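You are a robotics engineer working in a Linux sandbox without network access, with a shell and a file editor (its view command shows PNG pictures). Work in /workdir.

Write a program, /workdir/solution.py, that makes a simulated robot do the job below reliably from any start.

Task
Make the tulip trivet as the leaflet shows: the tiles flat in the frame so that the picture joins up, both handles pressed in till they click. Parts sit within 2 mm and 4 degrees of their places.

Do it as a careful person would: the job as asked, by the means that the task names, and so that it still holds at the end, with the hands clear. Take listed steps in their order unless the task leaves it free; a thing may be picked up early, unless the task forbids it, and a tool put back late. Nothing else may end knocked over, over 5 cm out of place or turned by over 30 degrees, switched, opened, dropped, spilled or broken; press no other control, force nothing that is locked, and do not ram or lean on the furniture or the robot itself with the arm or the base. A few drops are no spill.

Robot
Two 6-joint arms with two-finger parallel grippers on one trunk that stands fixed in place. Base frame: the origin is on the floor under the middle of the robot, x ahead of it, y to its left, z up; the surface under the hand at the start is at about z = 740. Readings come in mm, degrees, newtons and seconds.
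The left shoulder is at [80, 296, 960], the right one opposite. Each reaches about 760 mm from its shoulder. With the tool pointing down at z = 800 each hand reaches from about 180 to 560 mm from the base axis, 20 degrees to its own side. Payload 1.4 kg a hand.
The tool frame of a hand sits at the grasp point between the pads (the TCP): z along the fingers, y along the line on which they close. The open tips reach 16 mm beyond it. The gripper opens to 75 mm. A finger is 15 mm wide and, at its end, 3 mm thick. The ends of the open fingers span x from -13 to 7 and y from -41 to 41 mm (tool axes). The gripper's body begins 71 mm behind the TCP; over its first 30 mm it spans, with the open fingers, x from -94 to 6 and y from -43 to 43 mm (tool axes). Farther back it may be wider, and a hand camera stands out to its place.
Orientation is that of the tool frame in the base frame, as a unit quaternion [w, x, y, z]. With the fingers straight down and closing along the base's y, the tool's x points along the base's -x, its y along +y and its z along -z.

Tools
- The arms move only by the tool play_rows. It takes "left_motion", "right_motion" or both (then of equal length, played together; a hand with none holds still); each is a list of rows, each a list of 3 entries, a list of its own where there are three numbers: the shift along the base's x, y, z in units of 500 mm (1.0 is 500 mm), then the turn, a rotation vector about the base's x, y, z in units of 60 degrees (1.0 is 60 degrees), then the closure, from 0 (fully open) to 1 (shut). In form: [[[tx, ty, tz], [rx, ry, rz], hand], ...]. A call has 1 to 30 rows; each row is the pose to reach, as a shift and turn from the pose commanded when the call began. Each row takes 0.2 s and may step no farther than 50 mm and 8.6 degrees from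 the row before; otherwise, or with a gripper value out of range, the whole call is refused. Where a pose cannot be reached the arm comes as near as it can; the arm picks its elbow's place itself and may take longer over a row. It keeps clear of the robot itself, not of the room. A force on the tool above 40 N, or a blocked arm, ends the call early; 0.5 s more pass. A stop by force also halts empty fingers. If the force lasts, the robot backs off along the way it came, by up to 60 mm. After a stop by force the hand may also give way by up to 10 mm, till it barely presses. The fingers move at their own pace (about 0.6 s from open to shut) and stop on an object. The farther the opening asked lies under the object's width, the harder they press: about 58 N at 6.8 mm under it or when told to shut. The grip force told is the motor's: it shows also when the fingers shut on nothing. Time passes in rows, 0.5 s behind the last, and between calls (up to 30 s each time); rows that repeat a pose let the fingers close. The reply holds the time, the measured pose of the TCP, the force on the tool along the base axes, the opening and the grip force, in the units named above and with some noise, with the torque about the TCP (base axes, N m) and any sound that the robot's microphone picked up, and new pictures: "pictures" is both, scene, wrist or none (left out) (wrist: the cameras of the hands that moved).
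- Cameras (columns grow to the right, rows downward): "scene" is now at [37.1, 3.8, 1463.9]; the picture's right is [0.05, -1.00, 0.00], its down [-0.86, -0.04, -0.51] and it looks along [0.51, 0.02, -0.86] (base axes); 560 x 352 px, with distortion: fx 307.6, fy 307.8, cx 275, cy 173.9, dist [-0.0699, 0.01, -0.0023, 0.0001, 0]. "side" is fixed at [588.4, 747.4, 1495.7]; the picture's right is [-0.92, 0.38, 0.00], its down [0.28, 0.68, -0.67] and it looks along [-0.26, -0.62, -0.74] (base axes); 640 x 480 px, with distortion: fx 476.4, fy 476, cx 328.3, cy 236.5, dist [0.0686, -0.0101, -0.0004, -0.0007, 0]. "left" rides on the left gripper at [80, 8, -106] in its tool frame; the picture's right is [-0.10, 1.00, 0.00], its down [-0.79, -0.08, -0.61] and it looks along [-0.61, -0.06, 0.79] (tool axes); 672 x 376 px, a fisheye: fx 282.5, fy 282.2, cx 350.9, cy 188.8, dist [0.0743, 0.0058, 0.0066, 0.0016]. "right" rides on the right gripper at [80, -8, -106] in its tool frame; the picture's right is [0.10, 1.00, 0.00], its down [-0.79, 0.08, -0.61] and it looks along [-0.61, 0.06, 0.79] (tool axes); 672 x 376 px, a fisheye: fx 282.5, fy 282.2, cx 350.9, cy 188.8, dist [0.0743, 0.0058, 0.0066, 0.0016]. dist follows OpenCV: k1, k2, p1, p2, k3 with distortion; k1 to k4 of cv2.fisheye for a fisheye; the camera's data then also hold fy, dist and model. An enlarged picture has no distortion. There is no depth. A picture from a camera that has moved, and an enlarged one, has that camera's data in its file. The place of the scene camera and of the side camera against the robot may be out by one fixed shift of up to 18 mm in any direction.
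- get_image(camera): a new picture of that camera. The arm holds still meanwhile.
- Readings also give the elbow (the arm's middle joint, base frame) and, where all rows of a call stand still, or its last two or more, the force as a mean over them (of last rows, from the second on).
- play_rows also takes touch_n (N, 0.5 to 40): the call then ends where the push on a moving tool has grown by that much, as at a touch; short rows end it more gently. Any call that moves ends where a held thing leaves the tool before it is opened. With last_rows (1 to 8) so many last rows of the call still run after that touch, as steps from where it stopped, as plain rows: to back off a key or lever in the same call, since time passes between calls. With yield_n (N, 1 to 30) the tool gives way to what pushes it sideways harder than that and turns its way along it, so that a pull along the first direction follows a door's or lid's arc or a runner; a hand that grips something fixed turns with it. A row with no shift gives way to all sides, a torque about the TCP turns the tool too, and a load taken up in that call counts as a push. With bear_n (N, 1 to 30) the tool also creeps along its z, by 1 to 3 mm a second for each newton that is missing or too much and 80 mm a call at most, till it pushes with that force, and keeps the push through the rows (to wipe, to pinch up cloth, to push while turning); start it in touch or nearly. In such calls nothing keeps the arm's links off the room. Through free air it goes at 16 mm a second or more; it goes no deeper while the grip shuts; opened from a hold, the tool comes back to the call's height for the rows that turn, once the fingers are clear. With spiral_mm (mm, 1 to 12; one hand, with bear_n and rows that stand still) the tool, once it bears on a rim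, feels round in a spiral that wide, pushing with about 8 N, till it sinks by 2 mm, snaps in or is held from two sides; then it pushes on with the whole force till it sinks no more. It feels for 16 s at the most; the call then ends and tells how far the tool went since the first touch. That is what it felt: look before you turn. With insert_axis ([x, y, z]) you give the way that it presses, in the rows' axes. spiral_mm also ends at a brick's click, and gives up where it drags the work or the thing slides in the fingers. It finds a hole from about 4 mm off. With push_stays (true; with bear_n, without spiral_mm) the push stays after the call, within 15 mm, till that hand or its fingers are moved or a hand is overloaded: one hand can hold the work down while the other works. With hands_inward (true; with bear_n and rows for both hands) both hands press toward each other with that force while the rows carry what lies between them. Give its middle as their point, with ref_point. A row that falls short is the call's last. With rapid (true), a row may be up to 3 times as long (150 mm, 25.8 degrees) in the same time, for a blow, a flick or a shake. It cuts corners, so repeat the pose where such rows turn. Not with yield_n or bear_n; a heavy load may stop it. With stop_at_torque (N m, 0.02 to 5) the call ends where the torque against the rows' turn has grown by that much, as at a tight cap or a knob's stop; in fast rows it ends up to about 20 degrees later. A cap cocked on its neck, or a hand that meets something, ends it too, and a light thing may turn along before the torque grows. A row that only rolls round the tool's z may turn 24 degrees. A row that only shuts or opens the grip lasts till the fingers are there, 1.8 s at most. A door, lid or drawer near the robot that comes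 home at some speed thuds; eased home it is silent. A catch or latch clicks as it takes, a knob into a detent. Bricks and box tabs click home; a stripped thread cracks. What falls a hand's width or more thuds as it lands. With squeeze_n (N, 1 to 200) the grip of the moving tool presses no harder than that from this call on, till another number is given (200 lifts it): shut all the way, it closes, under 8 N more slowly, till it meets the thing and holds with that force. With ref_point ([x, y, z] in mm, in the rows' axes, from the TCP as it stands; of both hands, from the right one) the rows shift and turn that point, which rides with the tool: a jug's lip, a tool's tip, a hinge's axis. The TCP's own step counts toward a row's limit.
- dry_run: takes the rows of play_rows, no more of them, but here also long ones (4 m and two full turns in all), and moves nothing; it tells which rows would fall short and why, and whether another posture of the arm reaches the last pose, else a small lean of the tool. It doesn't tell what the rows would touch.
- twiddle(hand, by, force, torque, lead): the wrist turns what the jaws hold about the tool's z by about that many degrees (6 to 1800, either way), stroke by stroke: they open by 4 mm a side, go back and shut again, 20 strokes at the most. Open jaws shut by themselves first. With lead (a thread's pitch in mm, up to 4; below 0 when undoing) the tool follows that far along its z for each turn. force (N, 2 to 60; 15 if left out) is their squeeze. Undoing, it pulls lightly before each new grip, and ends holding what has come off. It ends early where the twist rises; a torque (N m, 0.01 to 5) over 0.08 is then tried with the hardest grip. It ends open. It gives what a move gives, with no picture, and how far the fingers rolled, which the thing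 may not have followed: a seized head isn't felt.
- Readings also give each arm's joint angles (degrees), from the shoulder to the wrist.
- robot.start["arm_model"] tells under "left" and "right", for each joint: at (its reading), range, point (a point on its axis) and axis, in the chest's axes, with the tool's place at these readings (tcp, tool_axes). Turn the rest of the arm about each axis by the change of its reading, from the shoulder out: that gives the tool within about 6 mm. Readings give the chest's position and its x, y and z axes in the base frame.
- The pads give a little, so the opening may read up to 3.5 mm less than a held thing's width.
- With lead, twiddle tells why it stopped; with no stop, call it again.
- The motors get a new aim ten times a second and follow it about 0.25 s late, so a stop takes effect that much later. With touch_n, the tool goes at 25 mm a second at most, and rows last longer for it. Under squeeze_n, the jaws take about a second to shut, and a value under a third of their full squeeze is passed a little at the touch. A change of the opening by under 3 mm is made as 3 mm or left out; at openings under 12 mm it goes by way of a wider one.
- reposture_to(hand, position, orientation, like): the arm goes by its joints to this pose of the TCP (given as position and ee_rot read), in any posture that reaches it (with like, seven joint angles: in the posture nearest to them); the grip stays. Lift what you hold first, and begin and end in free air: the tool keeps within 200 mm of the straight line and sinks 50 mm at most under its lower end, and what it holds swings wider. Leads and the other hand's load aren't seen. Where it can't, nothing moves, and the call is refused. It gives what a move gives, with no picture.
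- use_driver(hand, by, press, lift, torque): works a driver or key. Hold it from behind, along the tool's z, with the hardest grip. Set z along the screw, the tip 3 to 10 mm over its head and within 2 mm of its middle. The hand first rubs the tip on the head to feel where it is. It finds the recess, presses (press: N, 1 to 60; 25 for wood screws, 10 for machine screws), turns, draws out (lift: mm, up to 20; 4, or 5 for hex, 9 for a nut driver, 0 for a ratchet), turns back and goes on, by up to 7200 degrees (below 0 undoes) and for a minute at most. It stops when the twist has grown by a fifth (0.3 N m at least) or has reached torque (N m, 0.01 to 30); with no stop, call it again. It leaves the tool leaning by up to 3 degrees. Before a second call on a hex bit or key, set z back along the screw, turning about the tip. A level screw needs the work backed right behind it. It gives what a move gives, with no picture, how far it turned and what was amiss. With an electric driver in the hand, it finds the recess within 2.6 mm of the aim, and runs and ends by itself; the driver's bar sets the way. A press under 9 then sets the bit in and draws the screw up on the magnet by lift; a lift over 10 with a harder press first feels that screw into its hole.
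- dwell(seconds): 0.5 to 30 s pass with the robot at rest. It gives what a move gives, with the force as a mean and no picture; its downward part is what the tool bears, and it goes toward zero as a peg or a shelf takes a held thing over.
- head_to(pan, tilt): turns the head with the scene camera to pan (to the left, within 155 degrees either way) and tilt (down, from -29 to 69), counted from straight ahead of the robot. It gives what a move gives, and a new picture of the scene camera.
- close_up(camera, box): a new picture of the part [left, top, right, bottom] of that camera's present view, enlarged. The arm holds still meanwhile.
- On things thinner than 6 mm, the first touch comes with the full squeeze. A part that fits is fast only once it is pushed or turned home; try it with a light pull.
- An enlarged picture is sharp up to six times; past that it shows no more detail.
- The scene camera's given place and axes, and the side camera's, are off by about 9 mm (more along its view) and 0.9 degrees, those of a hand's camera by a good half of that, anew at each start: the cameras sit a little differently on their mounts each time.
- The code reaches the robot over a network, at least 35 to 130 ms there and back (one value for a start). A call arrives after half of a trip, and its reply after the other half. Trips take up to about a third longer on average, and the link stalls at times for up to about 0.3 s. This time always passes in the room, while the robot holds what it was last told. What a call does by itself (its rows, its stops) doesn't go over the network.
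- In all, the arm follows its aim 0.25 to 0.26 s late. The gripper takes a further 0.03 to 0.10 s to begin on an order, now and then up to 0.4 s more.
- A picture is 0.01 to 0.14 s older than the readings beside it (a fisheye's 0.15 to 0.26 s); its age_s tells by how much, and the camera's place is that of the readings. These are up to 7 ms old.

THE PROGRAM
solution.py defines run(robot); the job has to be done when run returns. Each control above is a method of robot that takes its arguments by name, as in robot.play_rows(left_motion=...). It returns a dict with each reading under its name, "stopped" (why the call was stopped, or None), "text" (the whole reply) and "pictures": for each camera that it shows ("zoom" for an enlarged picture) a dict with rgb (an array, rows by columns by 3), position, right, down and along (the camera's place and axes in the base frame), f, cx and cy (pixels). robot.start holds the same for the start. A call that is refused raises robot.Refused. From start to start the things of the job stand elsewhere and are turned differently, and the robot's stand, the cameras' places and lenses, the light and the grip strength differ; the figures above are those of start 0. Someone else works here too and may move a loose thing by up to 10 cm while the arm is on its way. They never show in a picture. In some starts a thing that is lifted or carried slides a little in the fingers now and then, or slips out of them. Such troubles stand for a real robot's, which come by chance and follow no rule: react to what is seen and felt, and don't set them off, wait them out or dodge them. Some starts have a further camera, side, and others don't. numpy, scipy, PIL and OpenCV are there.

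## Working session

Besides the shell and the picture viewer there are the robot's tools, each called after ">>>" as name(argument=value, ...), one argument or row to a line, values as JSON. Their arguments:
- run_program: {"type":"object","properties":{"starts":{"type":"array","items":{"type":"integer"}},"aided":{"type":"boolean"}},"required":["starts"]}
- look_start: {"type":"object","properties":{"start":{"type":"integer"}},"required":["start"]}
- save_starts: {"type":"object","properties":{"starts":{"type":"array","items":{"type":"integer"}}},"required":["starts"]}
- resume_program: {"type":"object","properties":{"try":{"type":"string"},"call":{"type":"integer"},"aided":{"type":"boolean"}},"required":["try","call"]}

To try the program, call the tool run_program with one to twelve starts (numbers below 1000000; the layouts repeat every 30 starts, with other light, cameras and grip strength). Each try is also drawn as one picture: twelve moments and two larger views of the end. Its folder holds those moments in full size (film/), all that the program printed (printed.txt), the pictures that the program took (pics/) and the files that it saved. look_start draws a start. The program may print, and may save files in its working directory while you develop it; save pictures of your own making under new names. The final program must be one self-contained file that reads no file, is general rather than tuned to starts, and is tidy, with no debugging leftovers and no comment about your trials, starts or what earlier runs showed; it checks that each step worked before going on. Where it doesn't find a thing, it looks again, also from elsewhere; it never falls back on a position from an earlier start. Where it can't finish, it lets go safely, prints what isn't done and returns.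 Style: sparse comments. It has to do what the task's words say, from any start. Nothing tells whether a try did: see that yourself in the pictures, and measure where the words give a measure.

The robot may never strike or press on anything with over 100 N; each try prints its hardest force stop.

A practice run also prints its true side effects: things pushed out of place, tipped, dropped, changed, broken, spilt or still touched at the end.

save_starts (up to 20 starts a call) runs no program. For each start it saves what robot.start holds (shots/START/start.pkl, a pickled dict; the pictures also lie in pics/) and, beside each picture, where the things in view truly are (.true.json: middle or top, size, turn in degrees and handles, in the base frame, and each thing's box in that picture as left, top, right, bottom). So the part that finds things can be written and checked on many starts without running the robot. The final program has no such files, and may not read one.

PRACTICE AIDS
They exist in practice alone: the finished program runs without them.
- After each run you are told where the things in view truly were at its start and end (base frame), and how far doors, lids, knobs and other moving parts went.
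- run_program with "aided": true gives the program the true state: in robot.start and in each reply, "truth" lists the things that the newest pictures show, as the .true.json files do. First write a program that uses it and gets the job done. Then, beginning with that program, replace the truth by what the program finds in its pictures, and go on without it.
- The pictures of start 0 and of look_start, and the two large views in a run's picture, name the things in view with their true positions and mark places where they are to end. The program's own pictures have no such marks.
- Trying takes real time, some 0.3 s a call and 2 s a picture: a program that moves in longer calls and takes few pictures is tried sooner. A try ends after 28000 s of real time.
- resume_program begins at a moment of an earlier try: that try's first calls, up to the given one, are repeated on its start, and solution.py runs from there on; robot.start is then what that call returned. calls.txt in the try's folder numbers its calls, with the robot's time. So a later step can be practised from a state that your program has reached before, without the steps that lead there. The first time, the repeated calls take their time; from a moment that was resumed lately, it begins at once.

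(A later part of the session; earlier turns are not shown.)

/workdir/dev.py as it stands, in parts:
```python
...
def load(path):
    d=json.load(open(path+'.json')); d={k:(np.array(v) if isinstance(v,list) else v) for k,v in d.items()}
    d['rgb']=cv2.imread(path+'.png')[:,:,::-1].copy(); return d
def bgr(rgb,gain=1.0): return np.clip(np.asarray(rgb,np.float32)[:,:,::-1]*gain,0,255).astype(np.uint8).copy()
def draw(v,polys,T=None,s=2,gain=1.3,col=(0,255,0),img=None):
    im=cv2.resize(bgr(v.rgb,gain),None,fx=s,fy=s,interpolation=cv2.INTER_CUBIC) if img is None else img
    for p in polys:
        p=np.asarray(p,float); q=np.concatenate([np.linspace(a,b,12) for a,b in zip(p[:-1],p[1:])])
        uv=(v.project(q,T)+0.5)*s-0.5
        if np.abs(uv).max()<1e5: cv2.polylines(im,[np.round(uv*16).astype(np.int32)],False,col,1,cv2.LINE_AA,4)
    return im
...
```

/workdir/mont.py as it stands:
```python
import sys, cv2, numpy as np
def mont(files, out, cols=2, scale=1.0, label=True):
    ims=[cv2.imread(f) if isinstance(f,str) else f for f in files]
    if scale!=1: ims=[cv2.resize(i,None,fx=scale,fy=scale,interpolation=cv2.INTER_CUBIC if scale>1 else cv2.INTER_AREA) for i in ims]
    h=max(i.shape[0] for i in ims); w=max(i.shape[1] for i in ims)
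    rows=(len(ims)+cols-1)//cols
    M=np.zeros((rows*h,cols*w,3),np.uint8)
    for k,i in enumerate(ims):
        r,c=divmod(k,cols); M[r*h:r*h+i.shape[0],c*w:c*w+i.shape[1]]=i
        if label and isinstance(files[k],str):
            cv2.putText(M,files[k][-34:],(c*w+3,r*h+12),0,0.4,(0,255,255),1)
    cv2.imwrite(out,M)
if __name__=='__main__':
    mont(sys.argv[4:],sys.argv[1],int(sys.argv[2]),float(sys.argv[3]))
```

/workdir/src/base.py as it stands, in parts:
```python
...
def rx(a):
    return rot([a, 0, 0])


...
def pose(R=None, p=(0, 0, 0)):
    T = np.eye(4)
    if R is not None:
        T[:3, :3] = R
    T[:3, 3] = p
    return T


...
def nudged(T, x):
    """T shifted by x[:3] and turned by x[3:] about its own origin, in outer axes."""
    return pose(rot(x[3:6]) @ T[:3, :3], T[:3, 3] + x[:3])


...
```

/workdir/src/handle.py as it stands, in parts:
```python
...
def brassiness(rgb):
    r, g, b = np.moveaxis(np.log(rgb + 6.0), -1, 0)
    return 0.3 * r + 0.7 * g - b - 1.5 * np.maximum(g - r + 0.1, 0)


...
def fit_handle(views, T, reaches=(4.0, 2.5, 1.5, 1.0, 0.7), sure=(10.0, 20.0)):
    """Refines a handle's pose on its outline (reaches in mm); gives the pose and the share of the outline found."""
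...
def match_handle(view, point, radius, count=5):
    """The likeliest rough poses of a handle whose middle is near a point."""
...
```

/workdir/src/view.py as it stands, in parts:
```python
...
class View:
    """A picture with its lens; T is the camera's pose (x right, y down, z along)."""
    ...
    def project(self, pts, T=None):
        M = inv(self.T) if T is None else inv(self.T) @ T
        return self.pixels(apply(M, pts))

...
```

```bash
cd /workdir && cat src/motion.py src/gripper.py src/handle.py src/x_lib.py dev.py
```

```text
# ---------------------------------------------------------------- moving the arms

def slack(q):
    """How far each joint's command must lead it before it moves, in degrees."""
    reach = UPPER_ARM * np.sin(np.radians(q[1])) + 300.0
    return np.array([0.42, 0.1 + 0.0029 * reach, 0.9, 0.62, 0.6, 0.55])


def eased(length):
    """Shares of a way that is so many full rows long, with a soft start and a slow end."""
    n = 2
    while True:
        k = np.arange(n)
        steps = np.minimum(np.minimum(0.35 * (k + 1), 0.06 * 1.9 ** k[::-1]), 1.0)
        if steps.sum() >= length:
            return np.cumsum(steps) / steps.sum()
        n += 1


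def joint_way(hand, qa, qb, pace):
    """Joint angles, row by row, of a move that keeps its height; a short one goes straight."""
    A, B = arm_pose(hand, qa), arm_pose(hand, qb)
    d = B[:3, 3] - A[:3, 3]
    marks = [arm_pose(hand, q) for q in np.linspace(qa, qb, 7)]
    length = 6 * max(max(np.linalg.norm(s) / 36, np.linalg.norm(w) / 6.5) for s, w in map(gap, marks, marks[1:]))
    way = []
    for s in eased(length / pace):
        q = qa + s * (qb - qa)
        T, line = arm_pose(hand, q), A[:3, 3] + s * d
        straight = arm_joints(hand, pose(T[:3, :3], line if np.linalg.norm(d) < 120 else [*T[:2, 3], line[2]]))
        way.append(q if straight is None else straight)
    return way


class Arm:
    """Keeps track of one arm's command, and leads each joint by its friction."""

    def __init__(self, hand, reply):
        self.hand = hand
        self.closure = 0.0
        self.bias = np.zeros(6)
        self.heading = np.zeros(6)
        self.note(reply)
        self.command = self.read

    def note(self, reply):
        self.read = read_pose(reply, self.hand)
        self.q = arm_joints(self.hand, self.read)
        self.opening = reply[self.hand + '_finger_gap']
        self.force = np.array(reply[self.hand + '_ft_force'], float)

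    def commands(self, way, still=0.03):
        """Poses to command so that the joints follow a way."""
        lead = arm_joints(self.hand, self.command) - self.q
        mark, heading, poses = self.q.copy(), np.zeros(6), []
        for k, q in enumerate(way):
            ahead = way[min(k + 1, len(way) - 1)]
            moving = np.abs(ahead - mark) > still
            heading = np.where(moving, np.sign(ahead - mark), heading)
            mark = np.where(moving, ahead, mark)
            want = np.where(heading != 0, heading * slack(q) + self.bias, lead)
            if k == 0:
                poses.append(arm_pose(self.hand, self.q + lead + 0.6 * (want - lead)))
            lead = want
            poses.append(arm_pose(self.hand, q + lead))
        self.heading = heading
        return poses

    def rows(self, poses):
        return [[list(d / 500), list(w / 60), self.closure] for d, w in (gap(self.command, T) for T in poses)]


def paced(start, poses):
    """The poses, with more put in wherever a step is too long for one row."""
    out = []
    for T in poses:
        d, w = gap(start, T)
        n = int(max(np.linalg.norm(d) / 47, np.linalg.norm(w) / 8.2)) + 1
        out += [nudged(start, np.concatenate([d, w]) * k / n) for k in range(1, n + 1)]
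        start = T
    return out


# ---------------------------------------------------------------- the gripper in its own camera
# One finger's outline in tool axes, y counted from its pad: up the outer edge, over the tip, down the back.

FINGER = np.array([[6.5, 21.95, -44.8], [6.7, 15.05, -29.0], [6.7, 7.7, -11.4], [6.75, 5.6, 0.15], [6.85, 2.85, 14.85],
                   [6.8, 1.95, 15.85], [5.9, 0.27, 15.95], [-3.4, 0.08, 15.3], [-5.5, 0.08, 13.7], [-16.2, 0.04, 1.35],
                   [-25.6, 0.6, -9.2], [-40.1, 1.6, -25.75]])
FINGER_ROOT = np.array([[7.0, 30.0, -60.0], [7.0, 0.0, -60.0], [-75.0, 0.0, -60.0], [-75.0, 30.0, -60.0]])


def finger_points(points, opening, side):
    return (points + [0, opening / 2, 0]) * [1, side, 1]


def finger_outline(opening):
    pts, dirs, outs = [], [], []
    for k, (a, b) in enumerate(zip(FINGER, FINGER[1:])):
        n = int(np.clip(np.linalg.norm(b - a) / 0.8, 3, 12))
        out = [0, 1, 0] if k < 4 else [0.5, 0.3, 1] if k < 6 else [0, -1, 0]
        for side in (1, -1):
            pts.append(finger_points(a + (np.arange(n)[:, None] + 0.5) / n * (b - a), opening, side))
            dirs.append(np.tile(unit(b - a) * [1, side, 1], (n, 1)))
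            outs.append(np.tile(np.multiply(out, [1, side, 1]), (n, 1)))
    return np.concatenate(pts), np.concatenate(dirs), np.concatenate(outs)


def fit_fingers(shots, nominal):
    """The camera's true mount from (view, opening) pairs, and the share of the outline found."""
    for view, _ in shots:
        view.T = nominal
    scale = shots[0][0].f[0] / 282
    best = (nominal, 0.0)
    for start in ((0, 0, 0), (0, 6, 0), (0, -6, 0), (6, 0, 5), (-6, 0, -5)):
        T = pose(None, start)
        for reach in (12, 8, 5, 3, 2, 1.5):
            terms = []
            for view, opening in shots:
                pts, dirs, outs = finger_outline(opening)
                uv, nor, strength = find_edges(view, T, pts, dirs, outs, reach * scale, rising, 1.0)
                terms.append((view, pts, uv, nor, np.clip(strength * scale / 0.1 - 0.3, 0, 1)))
            T, misfit, _ = settle(T, terms, max(0.4, reach * scale / 4), (np.eye(4), 4.5, 0.4))
        share = np.mean(np.concatenate([t[4] for t in terms]) * (np.abs(misfit) < 0.5 * scale))
        if share > best[1]:
            best = (inv(T) @ nominal, share)
        if share > 0.7:
            break
    return best


def hide(view, corners, margin=3):
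    """Masks out the convex body with these corners."""
    a, b = np.triu_indices(len(corners), 1)
    s = np.linspace(0, 1, 5)[:, None, None]
    P = apply(inv(view.T), (corners[a] * s + corners[b] * (1 - s)).reshape(-1, 3))
    P = P[P[:, 2] > 0.15 * np.linalg.norm(P, axis=1)]
    if len(P) > 2:
        mask = np.ones((view.h, view.w), np.uint8) if view.mask is None else view.mask.astype(np.uint8)
        hull = cv2.convexHull(np.round(view.pixels(P)).astype(np.int32))
        cv2.fillConvexPoly(mask, hull, 0)
        cv2.polylines(mask, [hull], True, 0, 2 * margin + 1)
        view.mask = mask > 0


def box_corners(low, high):
    return np.array(np.meshgrid(*zip(low, high))).reshape(3, -1).T.astype(float)


def hide_gripper(view, tool, opening):
    if view.fisheye:
        v, u = np.mgrid[:view.h, :view.w]
        view.mask = np.hypot(u - view.c[0], v - view.c[1]) < 1.2 * view.f[0]
    for side in (1, -1):
        for part in (FINGER[2:11], np.concatenate([FINGER[:3], FINGER[10:], FINGER_ROOT])):
            hide(view, apply(tool, finger_points(part, opening, side)))
    hide(view, apply(tool, box_corners((-40, -60, -85), (8, 60, -58))))


# ---------------------------------------------------------------- seeing handles
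# Handle axes: origin in the middle of the bar, x along it, z away from the pins.

TUBE, BEND, COLLAR, COLLAR_Z, PIN, PIN_Z = 4.0, 10.0, 7.0, -28.0, 2.3, -37.0


def handle_spine():
    """Points along the middle of the tube and the pins, their tangents and radii."""
    a = np.radians(np.arange(7.5, 90, 15))
    half = [([x, 0, 0], [1, 0, 0], TUBE) for x in np.arange(1.0, HOLE_X - BEND, 2.0)]
    half += [([HOLE_X - BEND + BEND * s, 0, BEND * (c - 1)], [c, 0, -s], TUBE) for s, c in zip(np.sin(a), np.cos(a))]
    half += [([HOLE_X, 0, z], [0, 0, -1], TUBE) for z in np.arange(-BEND - 1, COLLAR_Z + 5, -2.0)]
    half += [([HOLE_X, 0, z], [0, 0, -1], PIN) for z in np.arange(COLLAR_Z - 2, PIN_Z + 1, -1.5)]
    c, t, r = (np.array(v, float) for v in zip(*half))
    return np.concatenate([c, c * [-1, 1, 1]]), np.concatenate([t, t * [-1, 1, 1]]), np.tile(r, 2)


SPINE, SPINE_DIR, SPINE_RADIUS = handle_spine()
COLLARS = np.array([[HOLE_X, 0, COLLAR_Z + 0.8], [-HOLE_X, 0, COLLAR_Z + 0.8]])
PIN_TIPS = np.array([[HOLE_X, 0, PIN_Z], [-HOLE_X, 0, PIN_Z]])
HANDLE_MIDDLE = np.array([0.0, 0.0, -16.5])


def handle_outline(eye):
    sight = unit(SPINE - eye)
    side = unit(np.cross(SPINE_DIR, sight)) * (np.abs((SPINE_DIR * sight).sum(1, keepdims=True)) < 0.9)
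    parts = [(SPINE + s * side * SPINE_RADIUS[:, None], SPINE_DIR, s * side) for s in (1, -1)]
    a = np.radians(np.arange(0, 360, 20))
    ring = np.stack([np.cos(a), np.sin(a), 0 * a], 1)
    for c, tip in zip(COLLARS, PIN_TIPS):
        s = unit(c - eye)
        round_ = ring if abs(s[2]) > 0.6 else ring[np.abs(ring @ s) < 0.2 + abs(s[2])]
        lip = np.sign(-(round_ @ s) * s[2])[:, None] * UP * 0.6 * (abs(s[2]) > 0.3)
        parts.append((c + COLLAR * round_ + lip, np.cross(UP, round_) if abs(s[2]) > 0.3 else np.tile(UP, (len(round_), 1)), round_))
        if abs(s[2]) < 0.9:
            across = unit(np.cross(UP, s))
            end = tip + np.outer([-0.5, 0, 0.5], across) + 0.6 * PIN * np.sign(-s[2]) * -np.cross(across, UP) * min(1, 3 * abs(s[2]))
            parts.append((end, np.tile(across, (3, 1)), np.tile(-UP, (3, 1))))
    pts, dirs, outs = (np.concatenate(v) for v in zip(*parts))
    rays = unit(pts + 0.5 * outs - eye)
    clear = (np.linalg.norm(np.cross(rays[:, None], SPINE - eye), axis=2) > SPINE_RADIUS).all(1)
    for c in COLLARS:
        hit = eye + rays * ((c[2] - eye[2]) / np.where(np.abs(rays[:, 2:]) < 1e-6, 1e-6, rays[:, 2:]))
        clear &= np.linalg.norm(hit - c, axis=1) > COLLAR
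    clear &= np.linalg.norm(outs, axis=1) > 0.5
    return pts[clear], dirs[clear], outs[clear]


def brassiness(rgb):
    r, g, b = np.moveaxis(np.log(rgb + 6.0), -1, 0)
    return 0.3 * r + 0.7 * g - b - 1.5 * np.maximum(g - r + 0.1, 0)


def off_brass(rgb):
    tint = -np.diff(cv2.GaussianBlur(brassiness(rgb), (7, 1), 1.0), axis=1)
    return tint if rgb.shape[1] > 22 else np.sqrt(np.maximum(tint, 0) * changing(rgb))


def fit_handle(views, T, reaches=(4.0, 2.5, 1.5, 1.0, 0.7), sure=(10.0, 20.0)):
    """Refines a handle's pose on its outline (reaches in mm); gives the pose and the share of the outline found."""
    start, share = T, 0.0
    for reach in reaches:
        terms, scales = [], []
        for view in views:
            eye = apply(inv(T), view.T[:3, 3])
            pts, dirs, outs = handle_outline(eye)
            seen = view.sees(view.project(pts, T))
            if seen.sum() > 5:
                scale = view.f[0] / np.linalg.norm(eye - HANDLE_MIDDLE)
                uv, nor, strength = find_edges(view, T, pts[seen], dirs[seen], outs[seen], max(1.5, reach * scale), off_brass, 0.6 * scale)
                terms.append((view, pts[seen], uv, nor / scale, np.clip(strength / 0.04 - 0.3, 0, 1)))
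        if not terms:
            return start, 0.0
        T, misfit, _ = settle(T, terms, max(0.3, reach / 3), (start, *sure), HANDLE_MIDDLE, 3)
        share = np.mean(np.concatenate([t[4] for t in terms]) * (np.abs(misfit) < 0.6))
    return T, share


LIES = [rx(90), rx(65), rx(118), ry(20) @ rx(90), ry(-20) @ rx(90), np.eye(3)]


def match_handle(view, point, radius, count=5):
    """The likeliest rough poses of a handle whose middle is near a point."""
    step, half = 1.5, 34
    xs = np.arange(-half - int(radius / step), half + int(radius / step) + 1) * step
    rgb, seen = top_view(view, pose(None, point), xs, xs)
    brass = brassiness(cv2.GaussianBlur(rgb, (0, 0), 0.7))
    if seen.mean() < 0.2:
        return []
    brass = cv2.morphologyEx(np.where(seen, brass, np.median(brass[seen])), cv2.MORPH_TOPHAT, np.ones((13, 13), np.uint8))
    brass = np.clip(brass, 0, 0.7).astype(np.float32)
    sight = point - view.T[:3, 3]
    found = []
    for lie in LIES:
        for yaw in range(0, 180 if lie is LIES[-1] else 360, 10):
            R = rz(yaw) @ lie
            spine = (SPINE - HANDLE_MIDDLE) @ R.T
            at = (spine[:, :2] - spine[:, 2:] * sight[:2] / sight[2]) / step + half
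            pattern = np.zeros((2 * half + 1,) * 2, np.float32)
            for (i, j), r in zip(at, SPINE_RADIUS):
                cv2.circle(pattern, (int(j * 4), int(i * 4)), int(r / step * 4), 1.0, -1, cv2.LINE_8, 2)
            near = cv2.dilate(pattern, np.ones((7, 7), np.uint8)) - pattern
            match = cv2.matchTemplate(brass, pattern / pattern.sum() - 0.7 * near / near.sum(), cv2.TM_CCORR)
            _, score, _, (j, i) = cv2.minMaxLoc(match)
            found.append((score, pose(R, point + [xs[i + half], xs[j + half], 0] - R @ HANDLE_MIDDLE)))
    found.sort(key=lambda f: -f[0])
    return found[:count]
import pickle
np.set_printoptions(precision=2,suppress=True,linewidth=170)
class X:
    def __init__(s,robot):
        s.r=robot; s.last=robot.start; s.arms={h:Arm(h,robot.start) for h in HANDS}; s.log=[]; s.moves=[]
    def play(s,poses,**kw):
        poses={h:paced(s.arms[h].command,p) for h,p in poses.items()}
        n=max(map(len,poses.values()))
        poses={h:p+p[-1:]*(n-len(p)) for h,p in poses.items()}
        for k in range(0,n,30):
            s.last=s.r.play_rows(pictures='none',**{h+'_motion':s.arms[h].rows(p[k:k+30]) for h,p in poses.items()},**kw)
            for h,p in poses.items(): s.arms[h].command=p[k:k+30][-1]
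            for a in s.arms.values(): a.note(s.last)
            if s.last['stopped']: print('STOP',s.last['stopped']); break
    def go(s,goals,pace=1.0,tag=''):
        P={};q0={}
        for h,T in goals.items():
            a=s.arms[h]; q0[h]=(a.q.copy(),arm_joints(h,a.command))
            P[h]=a.commands(joint_way(h,a.q,arm_joints(h,T),pace))
        s.play(P)
        for h,T in goals.items():
            a=s.arms[h]
            s.moves.append(dict(h=h,tag=tag,q0=q0[h][0],c0=q0[h][1],goal=arm_joints(h,T),q=a.q.copy(),c=arm_joints(h,a.command),heading=a.heading.copy(),F=a.force,M=s.last[h+'_wrist_torque'],n=len(P[h])))
    def grip(s,h,c,**kw):
        a=s.arms[h]; a.closure=c; s.play({h:[a.command]*3},**kw)
    def pic(s,cam,box=None,tag=''):
        r=s.r.get_image(camera=cam) if box is None else s.r.close_up(camera=cam,box=box)
        p=r['pictures'][cam if box is None else 'zoom']
        s.log.append(dict(tag=tag,cam=cam,box=box,pic=p,state={k:v for k,v in s.last.items() if k not in('pictures','arm_model')},truth=r.get('truth'),heading={h:a.heading.copy() for h,a in s.arms.items()}))
        return p
    def save(s):
        pickle.dump(s.log,open('log.pkl','wb')); pickle.dump(s.moves,open('moves.pkl','wb'))
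def truth_of(r):
    t=r['truth']; return t['things'] if isinstance(t,dict) else t
def ok(h,T,m=4):
    q=arm_joints(h,T)
    return q is not None and (q>JOINT_LOW+m).all() and (q<JOINT_HIGH-m).all() and q[2]>32
import pickle, json, glob, sys, time

for _f in ('base','picture','view','edges','kit','tile','motion','gripper','handle'): exec(open(f'/workdir/src/{_f}.py').read())
np.set_printoptions(precision=2,suppress=True,linewidth=170)
from mont import mont
def load(path):
    d=json.load(open(path+'.json')); d={k:(np.array(v) if isinstance(v,list) else v) for k,v in d.items()}
    d['rgb']=cv2.imread(path+'.png')[:,:,::-1].copy(); return d
def bgr(rgb,gain=1.0): return np.clip(np.asarray(rgb,np.float32)[:,:,::-1]*gain,0,255).astype(np.uint8).copy()
def draw(v,polys,T=None,s=2,gain=1.3,col=(0,255,0),img=None):
    im=cv2.resize(bgr(v.rgb,gain),None,fx=s,fy=s,interpolation=cv2.INTER_CUBIC) if img is None else img
    for p in polys:
        p=np.asarray(p,float); q=np.concatenate([np.linspace(a,b,12) for a,b in zip(p[:-1],p[1:])])
        uv=(v.project(q,T)+0.5)*s-0.5
        if np.abs(uv).max()<1e5: cv2.polylines(im,[np.round(uv*16).astype(np.int32)],False,col,1,cv2.LINE_AA,4)
    return im
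def dots(im,uv,s=2,col=(0,255,0),r=1):
    for u in np.asarray(uv).reshape(-1,2):
        if np.abs(u).max()<1e4: cv2.circle(im,tuple(np.round(((u+0.5)*s-0.5)*16).astype(int)),int(r*16),col,-1,cv2.LINE_AA,4)
    return im
def rect(x0,x1,y0,y1,z): return [[x0,y0,z],[x1,y0,z],[x1,y1,z],[x0,y1,z],[x0,y0,z]]
def circle(c,r,n=16):
    a=np.linspace(0,2*np.pi,n+1); return np.stack([c[0]+r*np.cos(a),c[1]+r*np.sin(a),c[2]+0*a],1)
def things(l):
    t=l['truth']; return t['things'] if isinstance(t,dict) else t
def true_kit(s):
    for k in (s,s%30,s%30+30):
        for f in glob.glob(f'/workdir/shots/{k}/pics/*.true.json'):
            for t in json.load(open(f))['things']:
                if t['name']=='kit board': return pose(None,t['centre'][:2]+[753])
def survey(s,run='008'):
    L=pickle.load(open(f'/workdir/runs/{run}_start{s}/log.pkl','rb'))
    V=[View(l['pic']) for l in L]
    K=search_kit(V[0]); K,q,_=fit_kit(V[:1],K,(8,4,2)); 
    for v in V: v.T=V[0].T
    K,q,_=fit_kit(V[:3],K,(4,2,2))
    return L,V,K,q
def world(s,run='008'):
    L,V,K,q=survey(s,run); Kt=true_kit(s)
    if Kt is None: Kt=pose(None,{6:[478,-120,753],12:[478,-20,753],15:[528,80,753]}[s%30])
    for v in V: v.T=Kt@inv(K)@v.T
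    return L,V,Kt
```

View /workdir/start0/pics/000_scene.png

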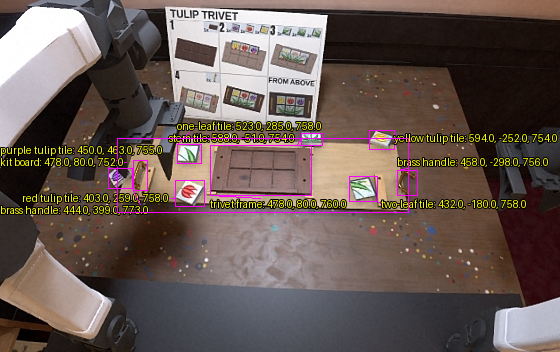

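```bash
cd /workdir && cat t_h0.py && cat tab.py && ls v | tail -30 && ls runs && python3 -c "
import json
d=json.load(open('shots/0/pics/000_scene.true.json'))
for t in d['things']: print(t)
print({k:v for k,v in d.items() if k!='things'})
"
```

```text
exec(open('dev.py').read())
L=pickle.load(open('runs/006_start0/log.pkl','rb'))
ims=[]
for k,p in ((11,[444,399,773]),(13,[444,430,760]),(15,[458,-298,756])):
    v=View(L[k]['pic']); t0=time.time()
    F=match_handle(v,np.array(p,float),45); t1=time.time()
    R=[fit_handle([v],T,sure=(20.,20.)) for _,T in F]; print([round(f[0],2) for f in F],[round(r[1],2) for r in R],t1-t0,time.time()-t1)
    T,q=max(R,key=lambda r:r[1]); T,q=fit_handle([v],T,sure=(20.,20.)); print(q,apply(T,HANDLE_MIDDLE),T[:3,:3].round(2).tolist())
    im=draw(v,[],s=2,gain=1.8); uv=v.project(handle_outline(apply(inv(T),v.T[:3,3]))[0],T); dots(im,uv,2,r=1.5)
    c=(uv.mean(0)*2).astype(int); ims.append(im[max(0,c[1]-330):c[1]+330,max(0,c[0]-380):c[0]+380])
    ims.append(cv2.resize(cv2.cvtColor(np.clip(brassiness(v.rgb)*150,0,255).astype(np.uint8),cv2.COLOR_GRAY2BGR),None,fx=2,fy=2)[max(0,c[1]-330):c[1]+330,max(0,c[0]-380):c[0]+380])
mont(ims[::2]+ims[1::2],'v/a.png',3,0.75)
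import json,glob,pickle,sys
for s in map(int,sys.argv[1:]):
    T={}
    for f in glob.glob(f'shots/{s}/pics/*.true.json'):
        for t in json.load(open(f))['things']:
            T[(t['name'],tuple(t['centre']))]=t
    st=pickle.load(open(f'shots/{s}/start.pkl','rb'))
    print('---',s,list(st['pictures']),st['left_position'],st['right_position'],st.get('head pan, tilt'),st['chest position'])
    for k in sorted(T):
        t=T[k]
        if 'tile' in k[0] or 'handle' in k[0]: print('  %-18s'%k[0],[int(c) for c in t['centre']],t['yaw'],t['tilt'],t['foot_top_z'])
        else: print('  %-18s'%k[0],[int(c) for c in t['centre']],t['yaw'],t['tilt'],t['foot_top_z'],t['size'])
a.png
b.png
c.png
rect.npy
002_start0
004_start3
005_start0
006_start0
007_start0
007_start1
008_start0
008_start1
008_start2
008_start3
008_start4
008_start5
008_start6
008_start7
008_start8
008_start9
009_start1
009_start2
009_start3
010_start1
010_start3
010_start4
011_start1
011_start3
012_start1
{'name': 'yellow tulip tile', 'centre': [594.0, -252.0, 754.0], 'size': [54.0, 54.0, 10.0], 'yaw': 151.0, 'tilt': 15, 'foot_top_z': [740.0, 768.0], 'box': [369, 130, 394, 149]}
{'name': 'red tulip tile', 'centre': [403.0, 259.0, 758.0], 'size': [54.0, 54.0, 10.0], 'yaw': 159.0, 'tilt': 0, 'foot_top_z': [753.0, 763.0], 'box': [175, 180, 204, 206]}
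{'name': 'purple tulip tile', 'centre': [450.0, 463.0, 755.0], 'size': [54.0, 54.0, 10.0], 'yaw': -138.0, 'tilt': 16, 'foot_top_z': [740.0, 770.0], 'box': [108, 168, 132, 188]}
{'name': 'two-leaf tile', 'centre': [432.0, -180.0, 758.0], 'size': [54.0, 54.0, 10.0], 'yaw': 104.0, 'tilt': 0, 'foot_top_z': [753.0, 763.0], 'box': [349, 176, 377, 201]}
{'name': 'stem tile', 'centre': [588.0, -51.0, 754.0], 'size': [54.0, 54.0, 10.0], 'yaw': -90.0, 'tilt': 22, 'foot_top_z': [740.0, 769.0], 'box': [301, 133, 322, 145]}
{'name': 'one-leaf tile', 'centre': [523.0, 285.0, 758.0], 'size': [54.0, 54.0, 10.0], 'yaw': 0.0, 'tilt': 0, 'foot_top_z': [753.0, 763.0], 'box': [177, 144, 201, 163]}
{'name': 'brass handle', 'centre': [444.0, 399.0, 773.0], 'size': [14.0, 78.0, 41.0], 'yaw': 89.0, 'tilt': 0, 'foot_top_z': [753.0, 794.0], 'box': [133, 160, 147, 190]}
{'name': 'brass handle', 'centre': [458.0, -298.0, 756.0], 'size': [14.0, 78.0, 41.0], 'yaw': -79.0, 'tilt': 76, 'foot_top_z': [737.0, 775.0], 'box': [397, 170, 417, 195]}
{'name': 'trivet frame', 'centre': [478.0, 80.0, 760.0], 'size': [254.0, 138.0, 14.0], 'yaw': -90.0, 'tilt': 0, 'foot_top_z': [753.0, 767.0], 'box': [210, 145, 311, 195]}
{'name': 'kit board', 'centre': [478.0, 80.0, 752.0], 'size': [740.0, 200.0, 25.0], 'yaw': -90.0, 'tilt': 0, 'foot_top_z': [740.0, 765.0], 'box': [117, 138, 408, 212]}
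{'time_s': 0.0}
```

```bash
cd /workdir && python3 tab.py $(seq 0 19) | grep -E "handle|board|---" | sed 's/\[.*scene.*//' | awk '{printf "%s ", $0; if ($0 ~ /board/) print ""}' | sed 's/  */ /g; s/brass handle/H/g; s/kit board/B/; s/\[740.0, 765.0\].*//' ; python3 tab.py $(seq 30 49) | grep -E "handle|board|---" | sed 's/\[.*scene.*//' | awk '{printf "%s ", $0; if ($0 ~ /board/) print ""}' | sed 's/  */ /g; s/brass handle/H/g; s/kit board/B/; s/\[740.0, 765.0\].*//'
```

```text
--- 0 H [444, 399, 773] 89.0 0 [753.0, 794.0] H [458, -298, 756] -79.0 76 [737.0, 775.0] B [478, 80, 752] -90.0 0 
--- 1 H [431, 333, 759] 43.0 96 [749.0, 768.0] H [576, -380, 754] -7.0 86 [738.0, 770.0] B [478, -20, 752] -90.0 0 
--- 2 H [411, 320, 759] -124.0 97 [750.0, 768.0] H [475, -330, 759] 3.0 97 [750.0, 768.0] --- 3 H [419, 258, 753] 88.0 125 [736.0, 771.0] H [440, -470, 758] -175.0 92 [749.0, 768.0] B [478, -120, 752] -90.0 0 
--- 4 H [415, -270, 759] 10.0 97 [750.0, 768.0] H [495, 355, 754] 76.0 98 [734.0, 773.0] B [478, -20, 752] -90.0 0 
--- 5 H [496, -227, 759] -93.0 97 [750.0, 768.0] H [576, 367, 757] -178.0 90 [750.0, 764.0] B [478, 30, 752] -90.0 0 
--- 6 H [398, 94, 759] -25.0 96 [750.0, 768.0] H [537, -498, 752] -73.0 103 [733.0, 771.0] --- 7 H [366, 8, 754] -179.0 77 [737.0, 770.0] H [370, -370, 752] -158.0 99 [734.0, 770.0] B [478, -70, 752] -90.0 0 
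--- 8 H [410, 239, 759] 85.0 97 [750.0, 768.0] H [466, -321, 759] -19.0 97 [750.0, 768.0] B [478, -20, 752] -90.0 0 
--- 9 H [418, -417, 759] 31.0 93 [749.0, 768.0] H [442, 192, 759] -93.0 97 [750.0, 768.0] B [478, -70, 752] -90.0 0 
--- 10 H [512, -331, 755] -154.0 82 [737.0, 773.0] H [548, 359, 759] 54.0 97 [750.0, 768.0] B [528, 30, 752] -90.0 0 
--- 11 H [383, 278, 752] 143.0 103 [733.0, 772.0] H [469, -446, 753] -90.0 125 [736.0, 771.0] B [478, -70, 752] -90.0 0 
--- 12 H [580, -393, 749] -27.0 109 [736.0, 762.0] H [589, 339, 753] 36.0 79 [737.0, 769.0] --- 13 H [460, -342, 754] -71.0 99 [733.0, 774.0] H [534, 410, 753] 97.0 99 [733.0, 773.0] B [528, 30, 752] -90.0 0 
--- 14 H [419, -459, 759] 87.0 97 [750.0, 768.0] H [559, 187, 758] 86.0 92 [749.0, 768.0] B [478, -120, 752] -90.0 0 
--- 15 H [498, -76, 759] -99.0 97 [750.0, 768.0] H [516, 445, 759] -121.0 97 [750.0, 768.0] --- 16 H [373, -338, 753] 165.0 99 [733.0, 773.0] H [443, 346, 755] 132.0 81 [737.0, 773.0] B [478, -20, 752] -90.0 0 
--- 17 H [448, 340, 759] 90.0 101 [747.0, 771.0] H [481, -238, 759] -14.0 97 [750.0, 768.0] B [478, -20, 752] -90.0 0 
--- 18 H [489, -306, 759] 5.0 97 [750.0, 768.0] H [492, 343, 758] -138.0 93 [749.0, 768.0] B [478, -20, 752] -90.0 0 
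--- 19 H [366, -111, 753] -170.0 125 [736.0, 771.0] H [382, 365, 755] -143.0 80 [737.0, 773.0] B [478, 30, 752] -90.0 0 
--- 30 H [444, 399, 773] 89.0 0 [753.0, 794.0] H [458, -298, 756] -79.0 76 [737.0, 775.0] B [478, 80, 752] -90.0 0 
--- 31 H [431, 333, 759] 43.0 96 [749.0, 768.0] H [576, -380, 754] -7.0 86 [738.0, 770.0] B [478, -20, 752] -90.0 0 
--- 32 H [411, 320, 759] -124.0 97 [750.0, 768.0] H [475, -330, 759] 3.0 97 [750.0, 768.0] B [478, -20, 752] -90.0 0 
--- 33 H [419, 258, 753] 88.0 125 [736.0, 771.0] H [440, -470, 758] -175.0 92 [749.0, 768.0] B [478, -120, 752] -90.0 0 
--- 34 H [415, -270, 759] 10.0 97 [750.0, 768.0] H [495, 355, 754] 76.0 98 [734.0, 773.0] --- 35 H [496, -227, 759] -93.0 97 [750.0, 768.0] H [576, 367, 757] -178.0 90 [750.0, 764.0] --- 36 H [398, 94, 759] -25.0 96 [750.0, 768.0] H [537, -498, 752] -73.0 103 [733.0, 771.0] --- 37 H [366, 8, 754] -179.0 77 [737.0, 770.0] H [370, -370, 752] -158.0 99 [734.0, 770.0] B [478, -70, 752] -90.0 0 
--- 38 H [410, 239, 759] 85.0 97 [750.0, 768.0] H [466, -321, 759] -19.0 97 [750.0, 768.0] B [478, -20, 752] -90.0 0 
--- 39 H [418, -417, 759] 31.0 93 [749.0, 768.0] H [442, 192, 759] -93.0 97 [750.0, 768.0] B [478, -70, 752] -90.0 0 
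--- 40 H [512, -331, 755] -154.0 82 [737.0, 773.0] H [548, 359, 759] 54.0 97 [750.0, 768.0] B [528, 30, 752] -90.0 0 
--- 41 H [383, 278, 752] 143.0 103 [733.0, 772.0] H [469, -446, 753] -90.0 125 [736.0, 771.0] --- 42 H [580, -393, 749] -27.0 109 [736.0, 762.0] H [589, 339, 753] 36.0 79 [737.0, 769.0] --- 43 H [460, -342, 754] -71.0 99 [733.0, 774.0] H [534, 410, 753] 97.0 99 [733.0, 773.0] --- 44 H [419, -459, 759] 87.0 97 [750.0, 768.0] H [559, 187, 758] 86.0 92 [749.0, 768.0] B [478, -120, 752] -90.0 0 
--- 45 H [498, -76, 759] -99.0 97 [750.0, 768.0] H [516, 445, 759] -121.0 97 [750.0, 768.0] --- 46 H [373, -338, 753] 165.0 99 [733.0, 773.0] H [443, 346, 755] 132.0 81 [737.0, 773.0] B [478, -20, 752] -90.0 0 
--- 47 H [448, 340, 759] 90.0 101 [747.0, 771.0] H [481, -238, 759] -14.0 97 [750.0, 768.0] B [478, -20, 752] -90.0 0 
--- 48 H [489, -306, 759] 5.0 97 [750.0, 768.0] H [492, 343, 758] -138.0 93 [749.0, 768.0] --- 49 H [366, -111, 753] -170.0 125 [736.0, 771.0] H [382, 365, 755] -143.0 80 [737.0, 773.0] B [478, 30, 752] -90.0 0 
```

```bash
cd /workdir && python3 t_h0.py
```

```text
[0.37, 0.35, 0.34, 0.32, 0.32] [np.float32(0.93), np.float32(0.72), np.float32(0.52), np.float32(0.55), np.float32(0.54)] 0.19329094886779785 0.08159852027893066
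0.9332554 [441.19 408.07 772.75] [[1.0, 0.0, -0.08], [-0.01, 1.0, -0.02], [0.08, 0.02, 1.0]]
[0.36, 0.35, 0.34, 0.34, 0.34] [np.float32(0.45), np.float32(0.71), np.float32(0.63), np.float32(0.42), np.float32(0.42)] 0.18797516822814941 0.07645344734191895
0.76303196 [449.21 457.81 770.6 ] [[-0.98, -0.13, -0.18], [-0.18, 0.03, 0.98], [-0.12, 0.99, -0.05]]
[0.47, 0.47, 0.45, 0.42, 0.42] [np.float32(0.8), np.float32(0.81), np.float32(0.69), np.float32(0.7), np.float32(0.8)] 0.18005609512329102 0.07937192916870117
0.8026776 [ 458.38 -289.17  753.32] [[-0.85, 0.01, 0.52], [0.52, -0.12, 0.85], [0.08, 0.99, 0.1]]
```

View /workdir/v/a.png

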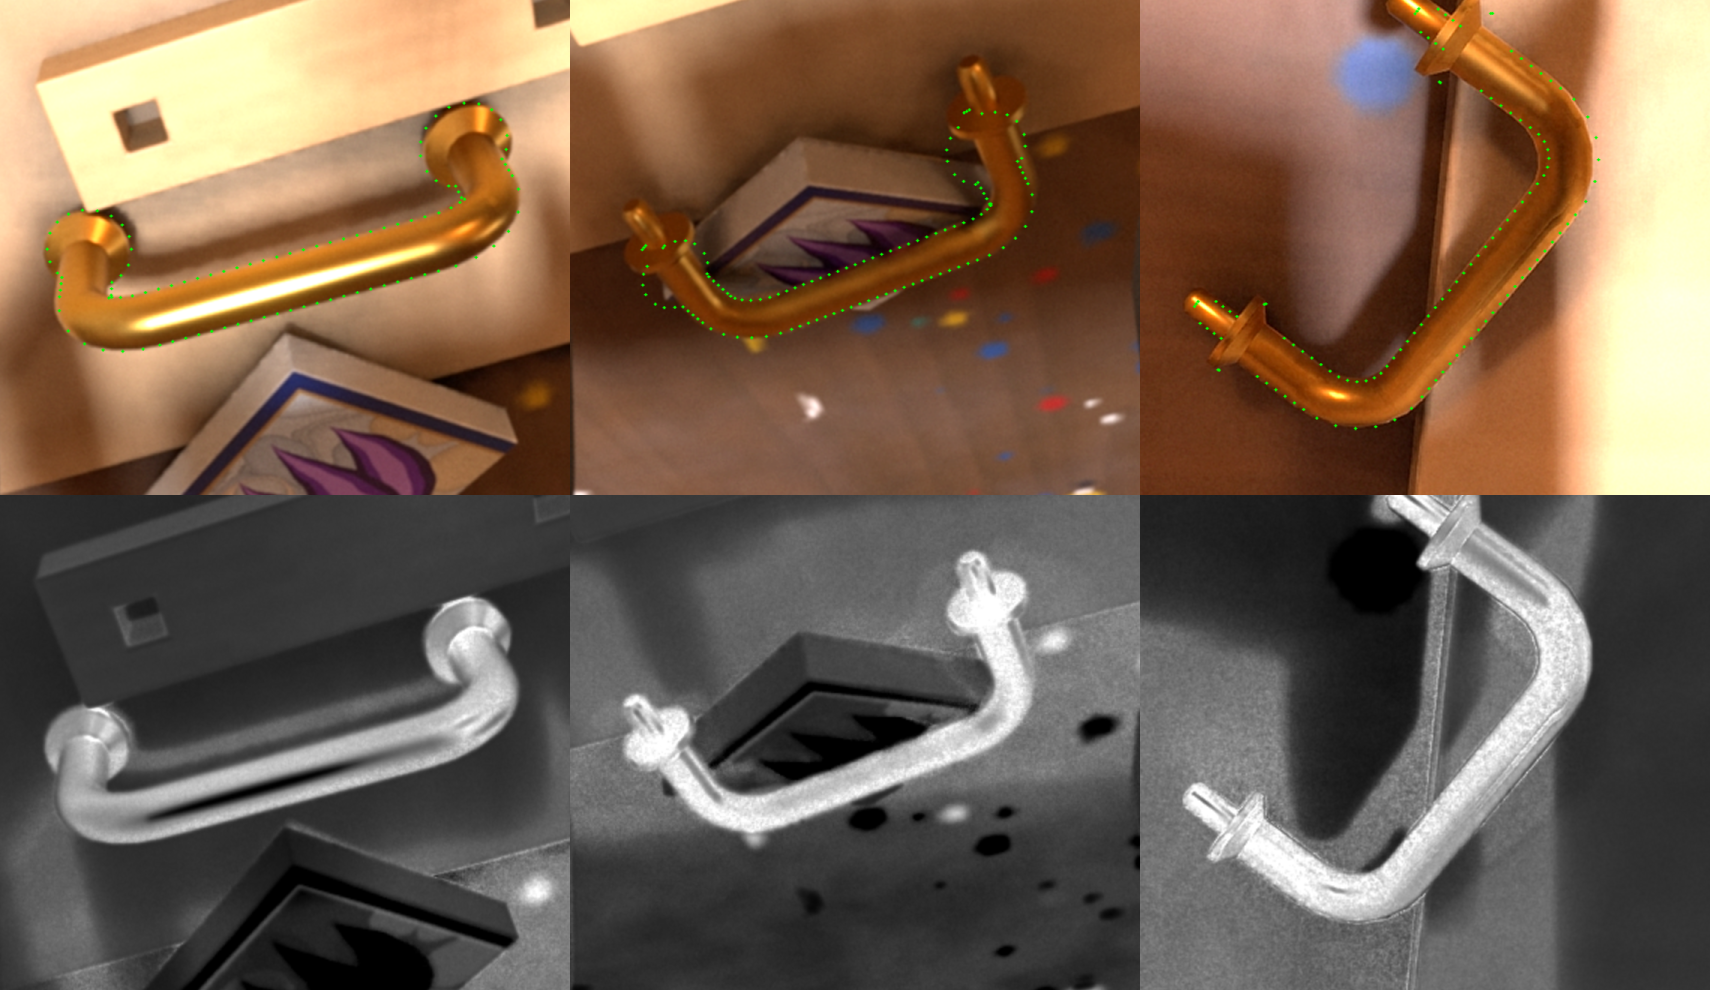

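```bash
cd /workdir && cat > t_h1.py <<'E'
exec(open('dev.py').read())
L=pickle.load(open('runs/006_start0/log.pkl','rb'))
ims=[]
for k in (13,15):
    v=View(L[k]['pic']); print(v.f,v.rgb.shape)
    ims.append(bgr(v.rgb,2.2))
cv2.imwrite('v/a.png',cv2.resize(ims[0],None,fx=1.6,fy=1.6,interpolation=cv2.INTER_CUBIC)); cv2.imwrite('v/b.png',cv2.resize(ims[1],None,fx=1.6,fy=1.6,interpolation=cv2.INTER_CUBIC))
E
python3 t_h1.py
```

```text
[714.9 714.9] (672, 672, 3)
[761.2 761.2] (672, 672, 3)
```

View /workdir/v/b.png

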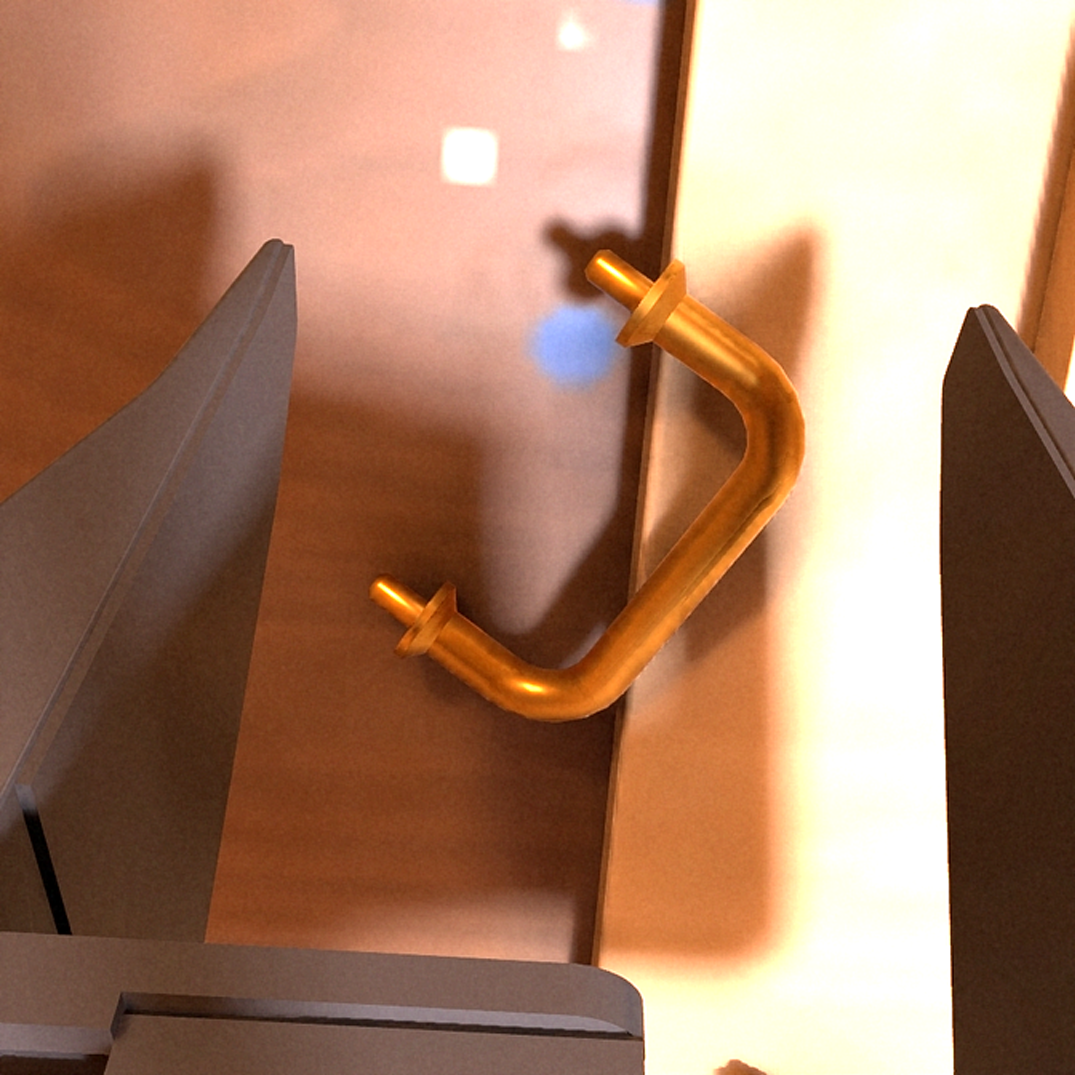

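```bash
cd /workdir && cat > t_h2.py <<'E'
exec(open('dev.py').read())
L=pickle.load(open('runs/006_start0/log.pkl','rb'))
A=np.radians(np.arange(0,360,10))
def rings(d):
    tube,bend,cz,ct,cc,cr,pin,pz,pc=d
    R=[[([0,0,0],[1,0,0],tube)]]
    R[0]+=[([32-bend+bend*np.sin(a),0,bend*(np.cos(a)-1)],[np.cos(a),0,-np.sin(a)],tube) for a in np.radians(np.arange(0,91,10))]
    R[0]+=[([32,0,z],[0,0,-1],r) for z,r in ((cz+cc,tube),(cz+cc,cr),(cz+ct,7),(cz,7),(cz,pin),(pz+pc,pin),(pz,pin-pc*0.7))]
    P=np.array([np.array(c)+r*(np.cos(A)[:,None]*[0,1,0]+np.sin(A)[:,None]*np.cross(t,[0,1,0])) for c,t,r in R[0]])
    return P,P*[-1,1,1]
def sil(v,T,d,s=3):
    m=np.zeros((v.h*s,v.w*s),np.uint8)
    for P in rings(d):
        uv=((v.project(P,T)+0.5)*s-0.5)*16
        for a,b in zip(uv,uv[1:]):
            cv2.fillConvexPoly(m,cv2.convexHull(np.round(np.concatenate([a,b])).astype(np.int32)),255,cv2.LINE_8,4)
    m=cv2.erode(m,np.ones((2,2),np.uint8))
    return cv2.resize(m,(v.w,v.h),interpolation=cv2.INTER_AREA).astype(np.float32)/255
V=[];Ts=[]
for k,p in ((11,[444,399,773]),(13,[444,430,760]),(15,[458,-298,756])):
    v=View(L[k]['pic']); F=match_handle(v,np.array(p,float),45,8)
    R=[fit_handle([v],T@pose(rx(a)),sure=(20.,20.)) for _,T in F for a in (0,-30,30,-55,55)]
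    T,q=max(R,key=lambda r:r[1]); print(q); V.append(v); Ts.append(T)
pickle.dump(Ts,open('hT.pkl','wb'))
d0=np.array([4,10,-28,1.2,3.5,4.5,2.3,-37,1.0])
Ms=[]
for v,T in zip(V,Ts):
    s=sil(v,T,d0); b=brassiness(cv2.GaussianBlur(v.rgb,(0,0),0.6))
    ins=cv2.erode(s,np.ones((9,9),np.uint8))>0.5; near=cv2.dilate(s,np.ones((31,31),np.uint8))>0.5; out=near&~(cv2.dilate(s,np.ones((11,11),np.uint8))>0.5)
    hi,lo=np.median(b[ins]),np.median(b[out]); m=np.clip((b-lo)/(hi-lo)*2-0.5,0,1)*near; m[ins]=1; Ms.append((m.astype(np.float32),near))
def res(x):
    return np.concatenate([cv2.GaussianBlur(sil(v,nudged(T,x[9+6*i:15+6*i]),x[:9])-m,(0,0),1.0)[n] for i,(v,T,(m,n)) in enumerate(zip(V,Ts,Ms)) if i>0]+[(x[:9]-d0)*0.5,x[9:]*0.02])
x=np.concatenate([d0,np.zeros(18)])
for it in range(10):
    r=res(x); J=np.stack([(res(x+e)-res(x-e))/0.4 for e in np.eye(27)*0.2],1); x=x-np.linalg.lstsq(J,r,rcond=None)[0]; 
print((r**2).sum(),x[:9],x[9:])
ims=[]
for i,(v,T) in enumerate(zip(V,Ts)):
    s=sil(v,nudged(T,x[9+6*i:15+6*i]),x[:9]); im=draw(v,[],s=2,gain=1.8)
    cs,_=cv2.findContours((cv2.resize(s,None,fx=2,fy=2)>0.5).astype(np.uint8),cv2.RETR_LIST,cv2.CHAIN_APPROX_NONE); cv2.drawContours(im,cs,-1,(0,255,0),1)
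    c=cs[0][:,0].mean(0).astype(int); ims.append(im[max(0,c[1]-330):c[1]+330,max(0,c[0]-380):c[0]+380])
mont(ims[1:],'v/a.png',2,1)
E
time python3 t_h2.py
```

```text
0.9334697
0.77424294
0.8898305
1538.0758036925288 [  3.73  11.87 -28.1   -0.24   3.2    4.96   2.51 -37.79   1.77] [-0.   -0.    0.   -0.   -0.   -0.    1.28  3.25 -1.8   4.44 -2.85 -4.47  0.32 -0.32 -0.1   1.26 -1.31 -0.81]
real	0m9.297s
user	0m11.396s
sys	0m0.415s
```

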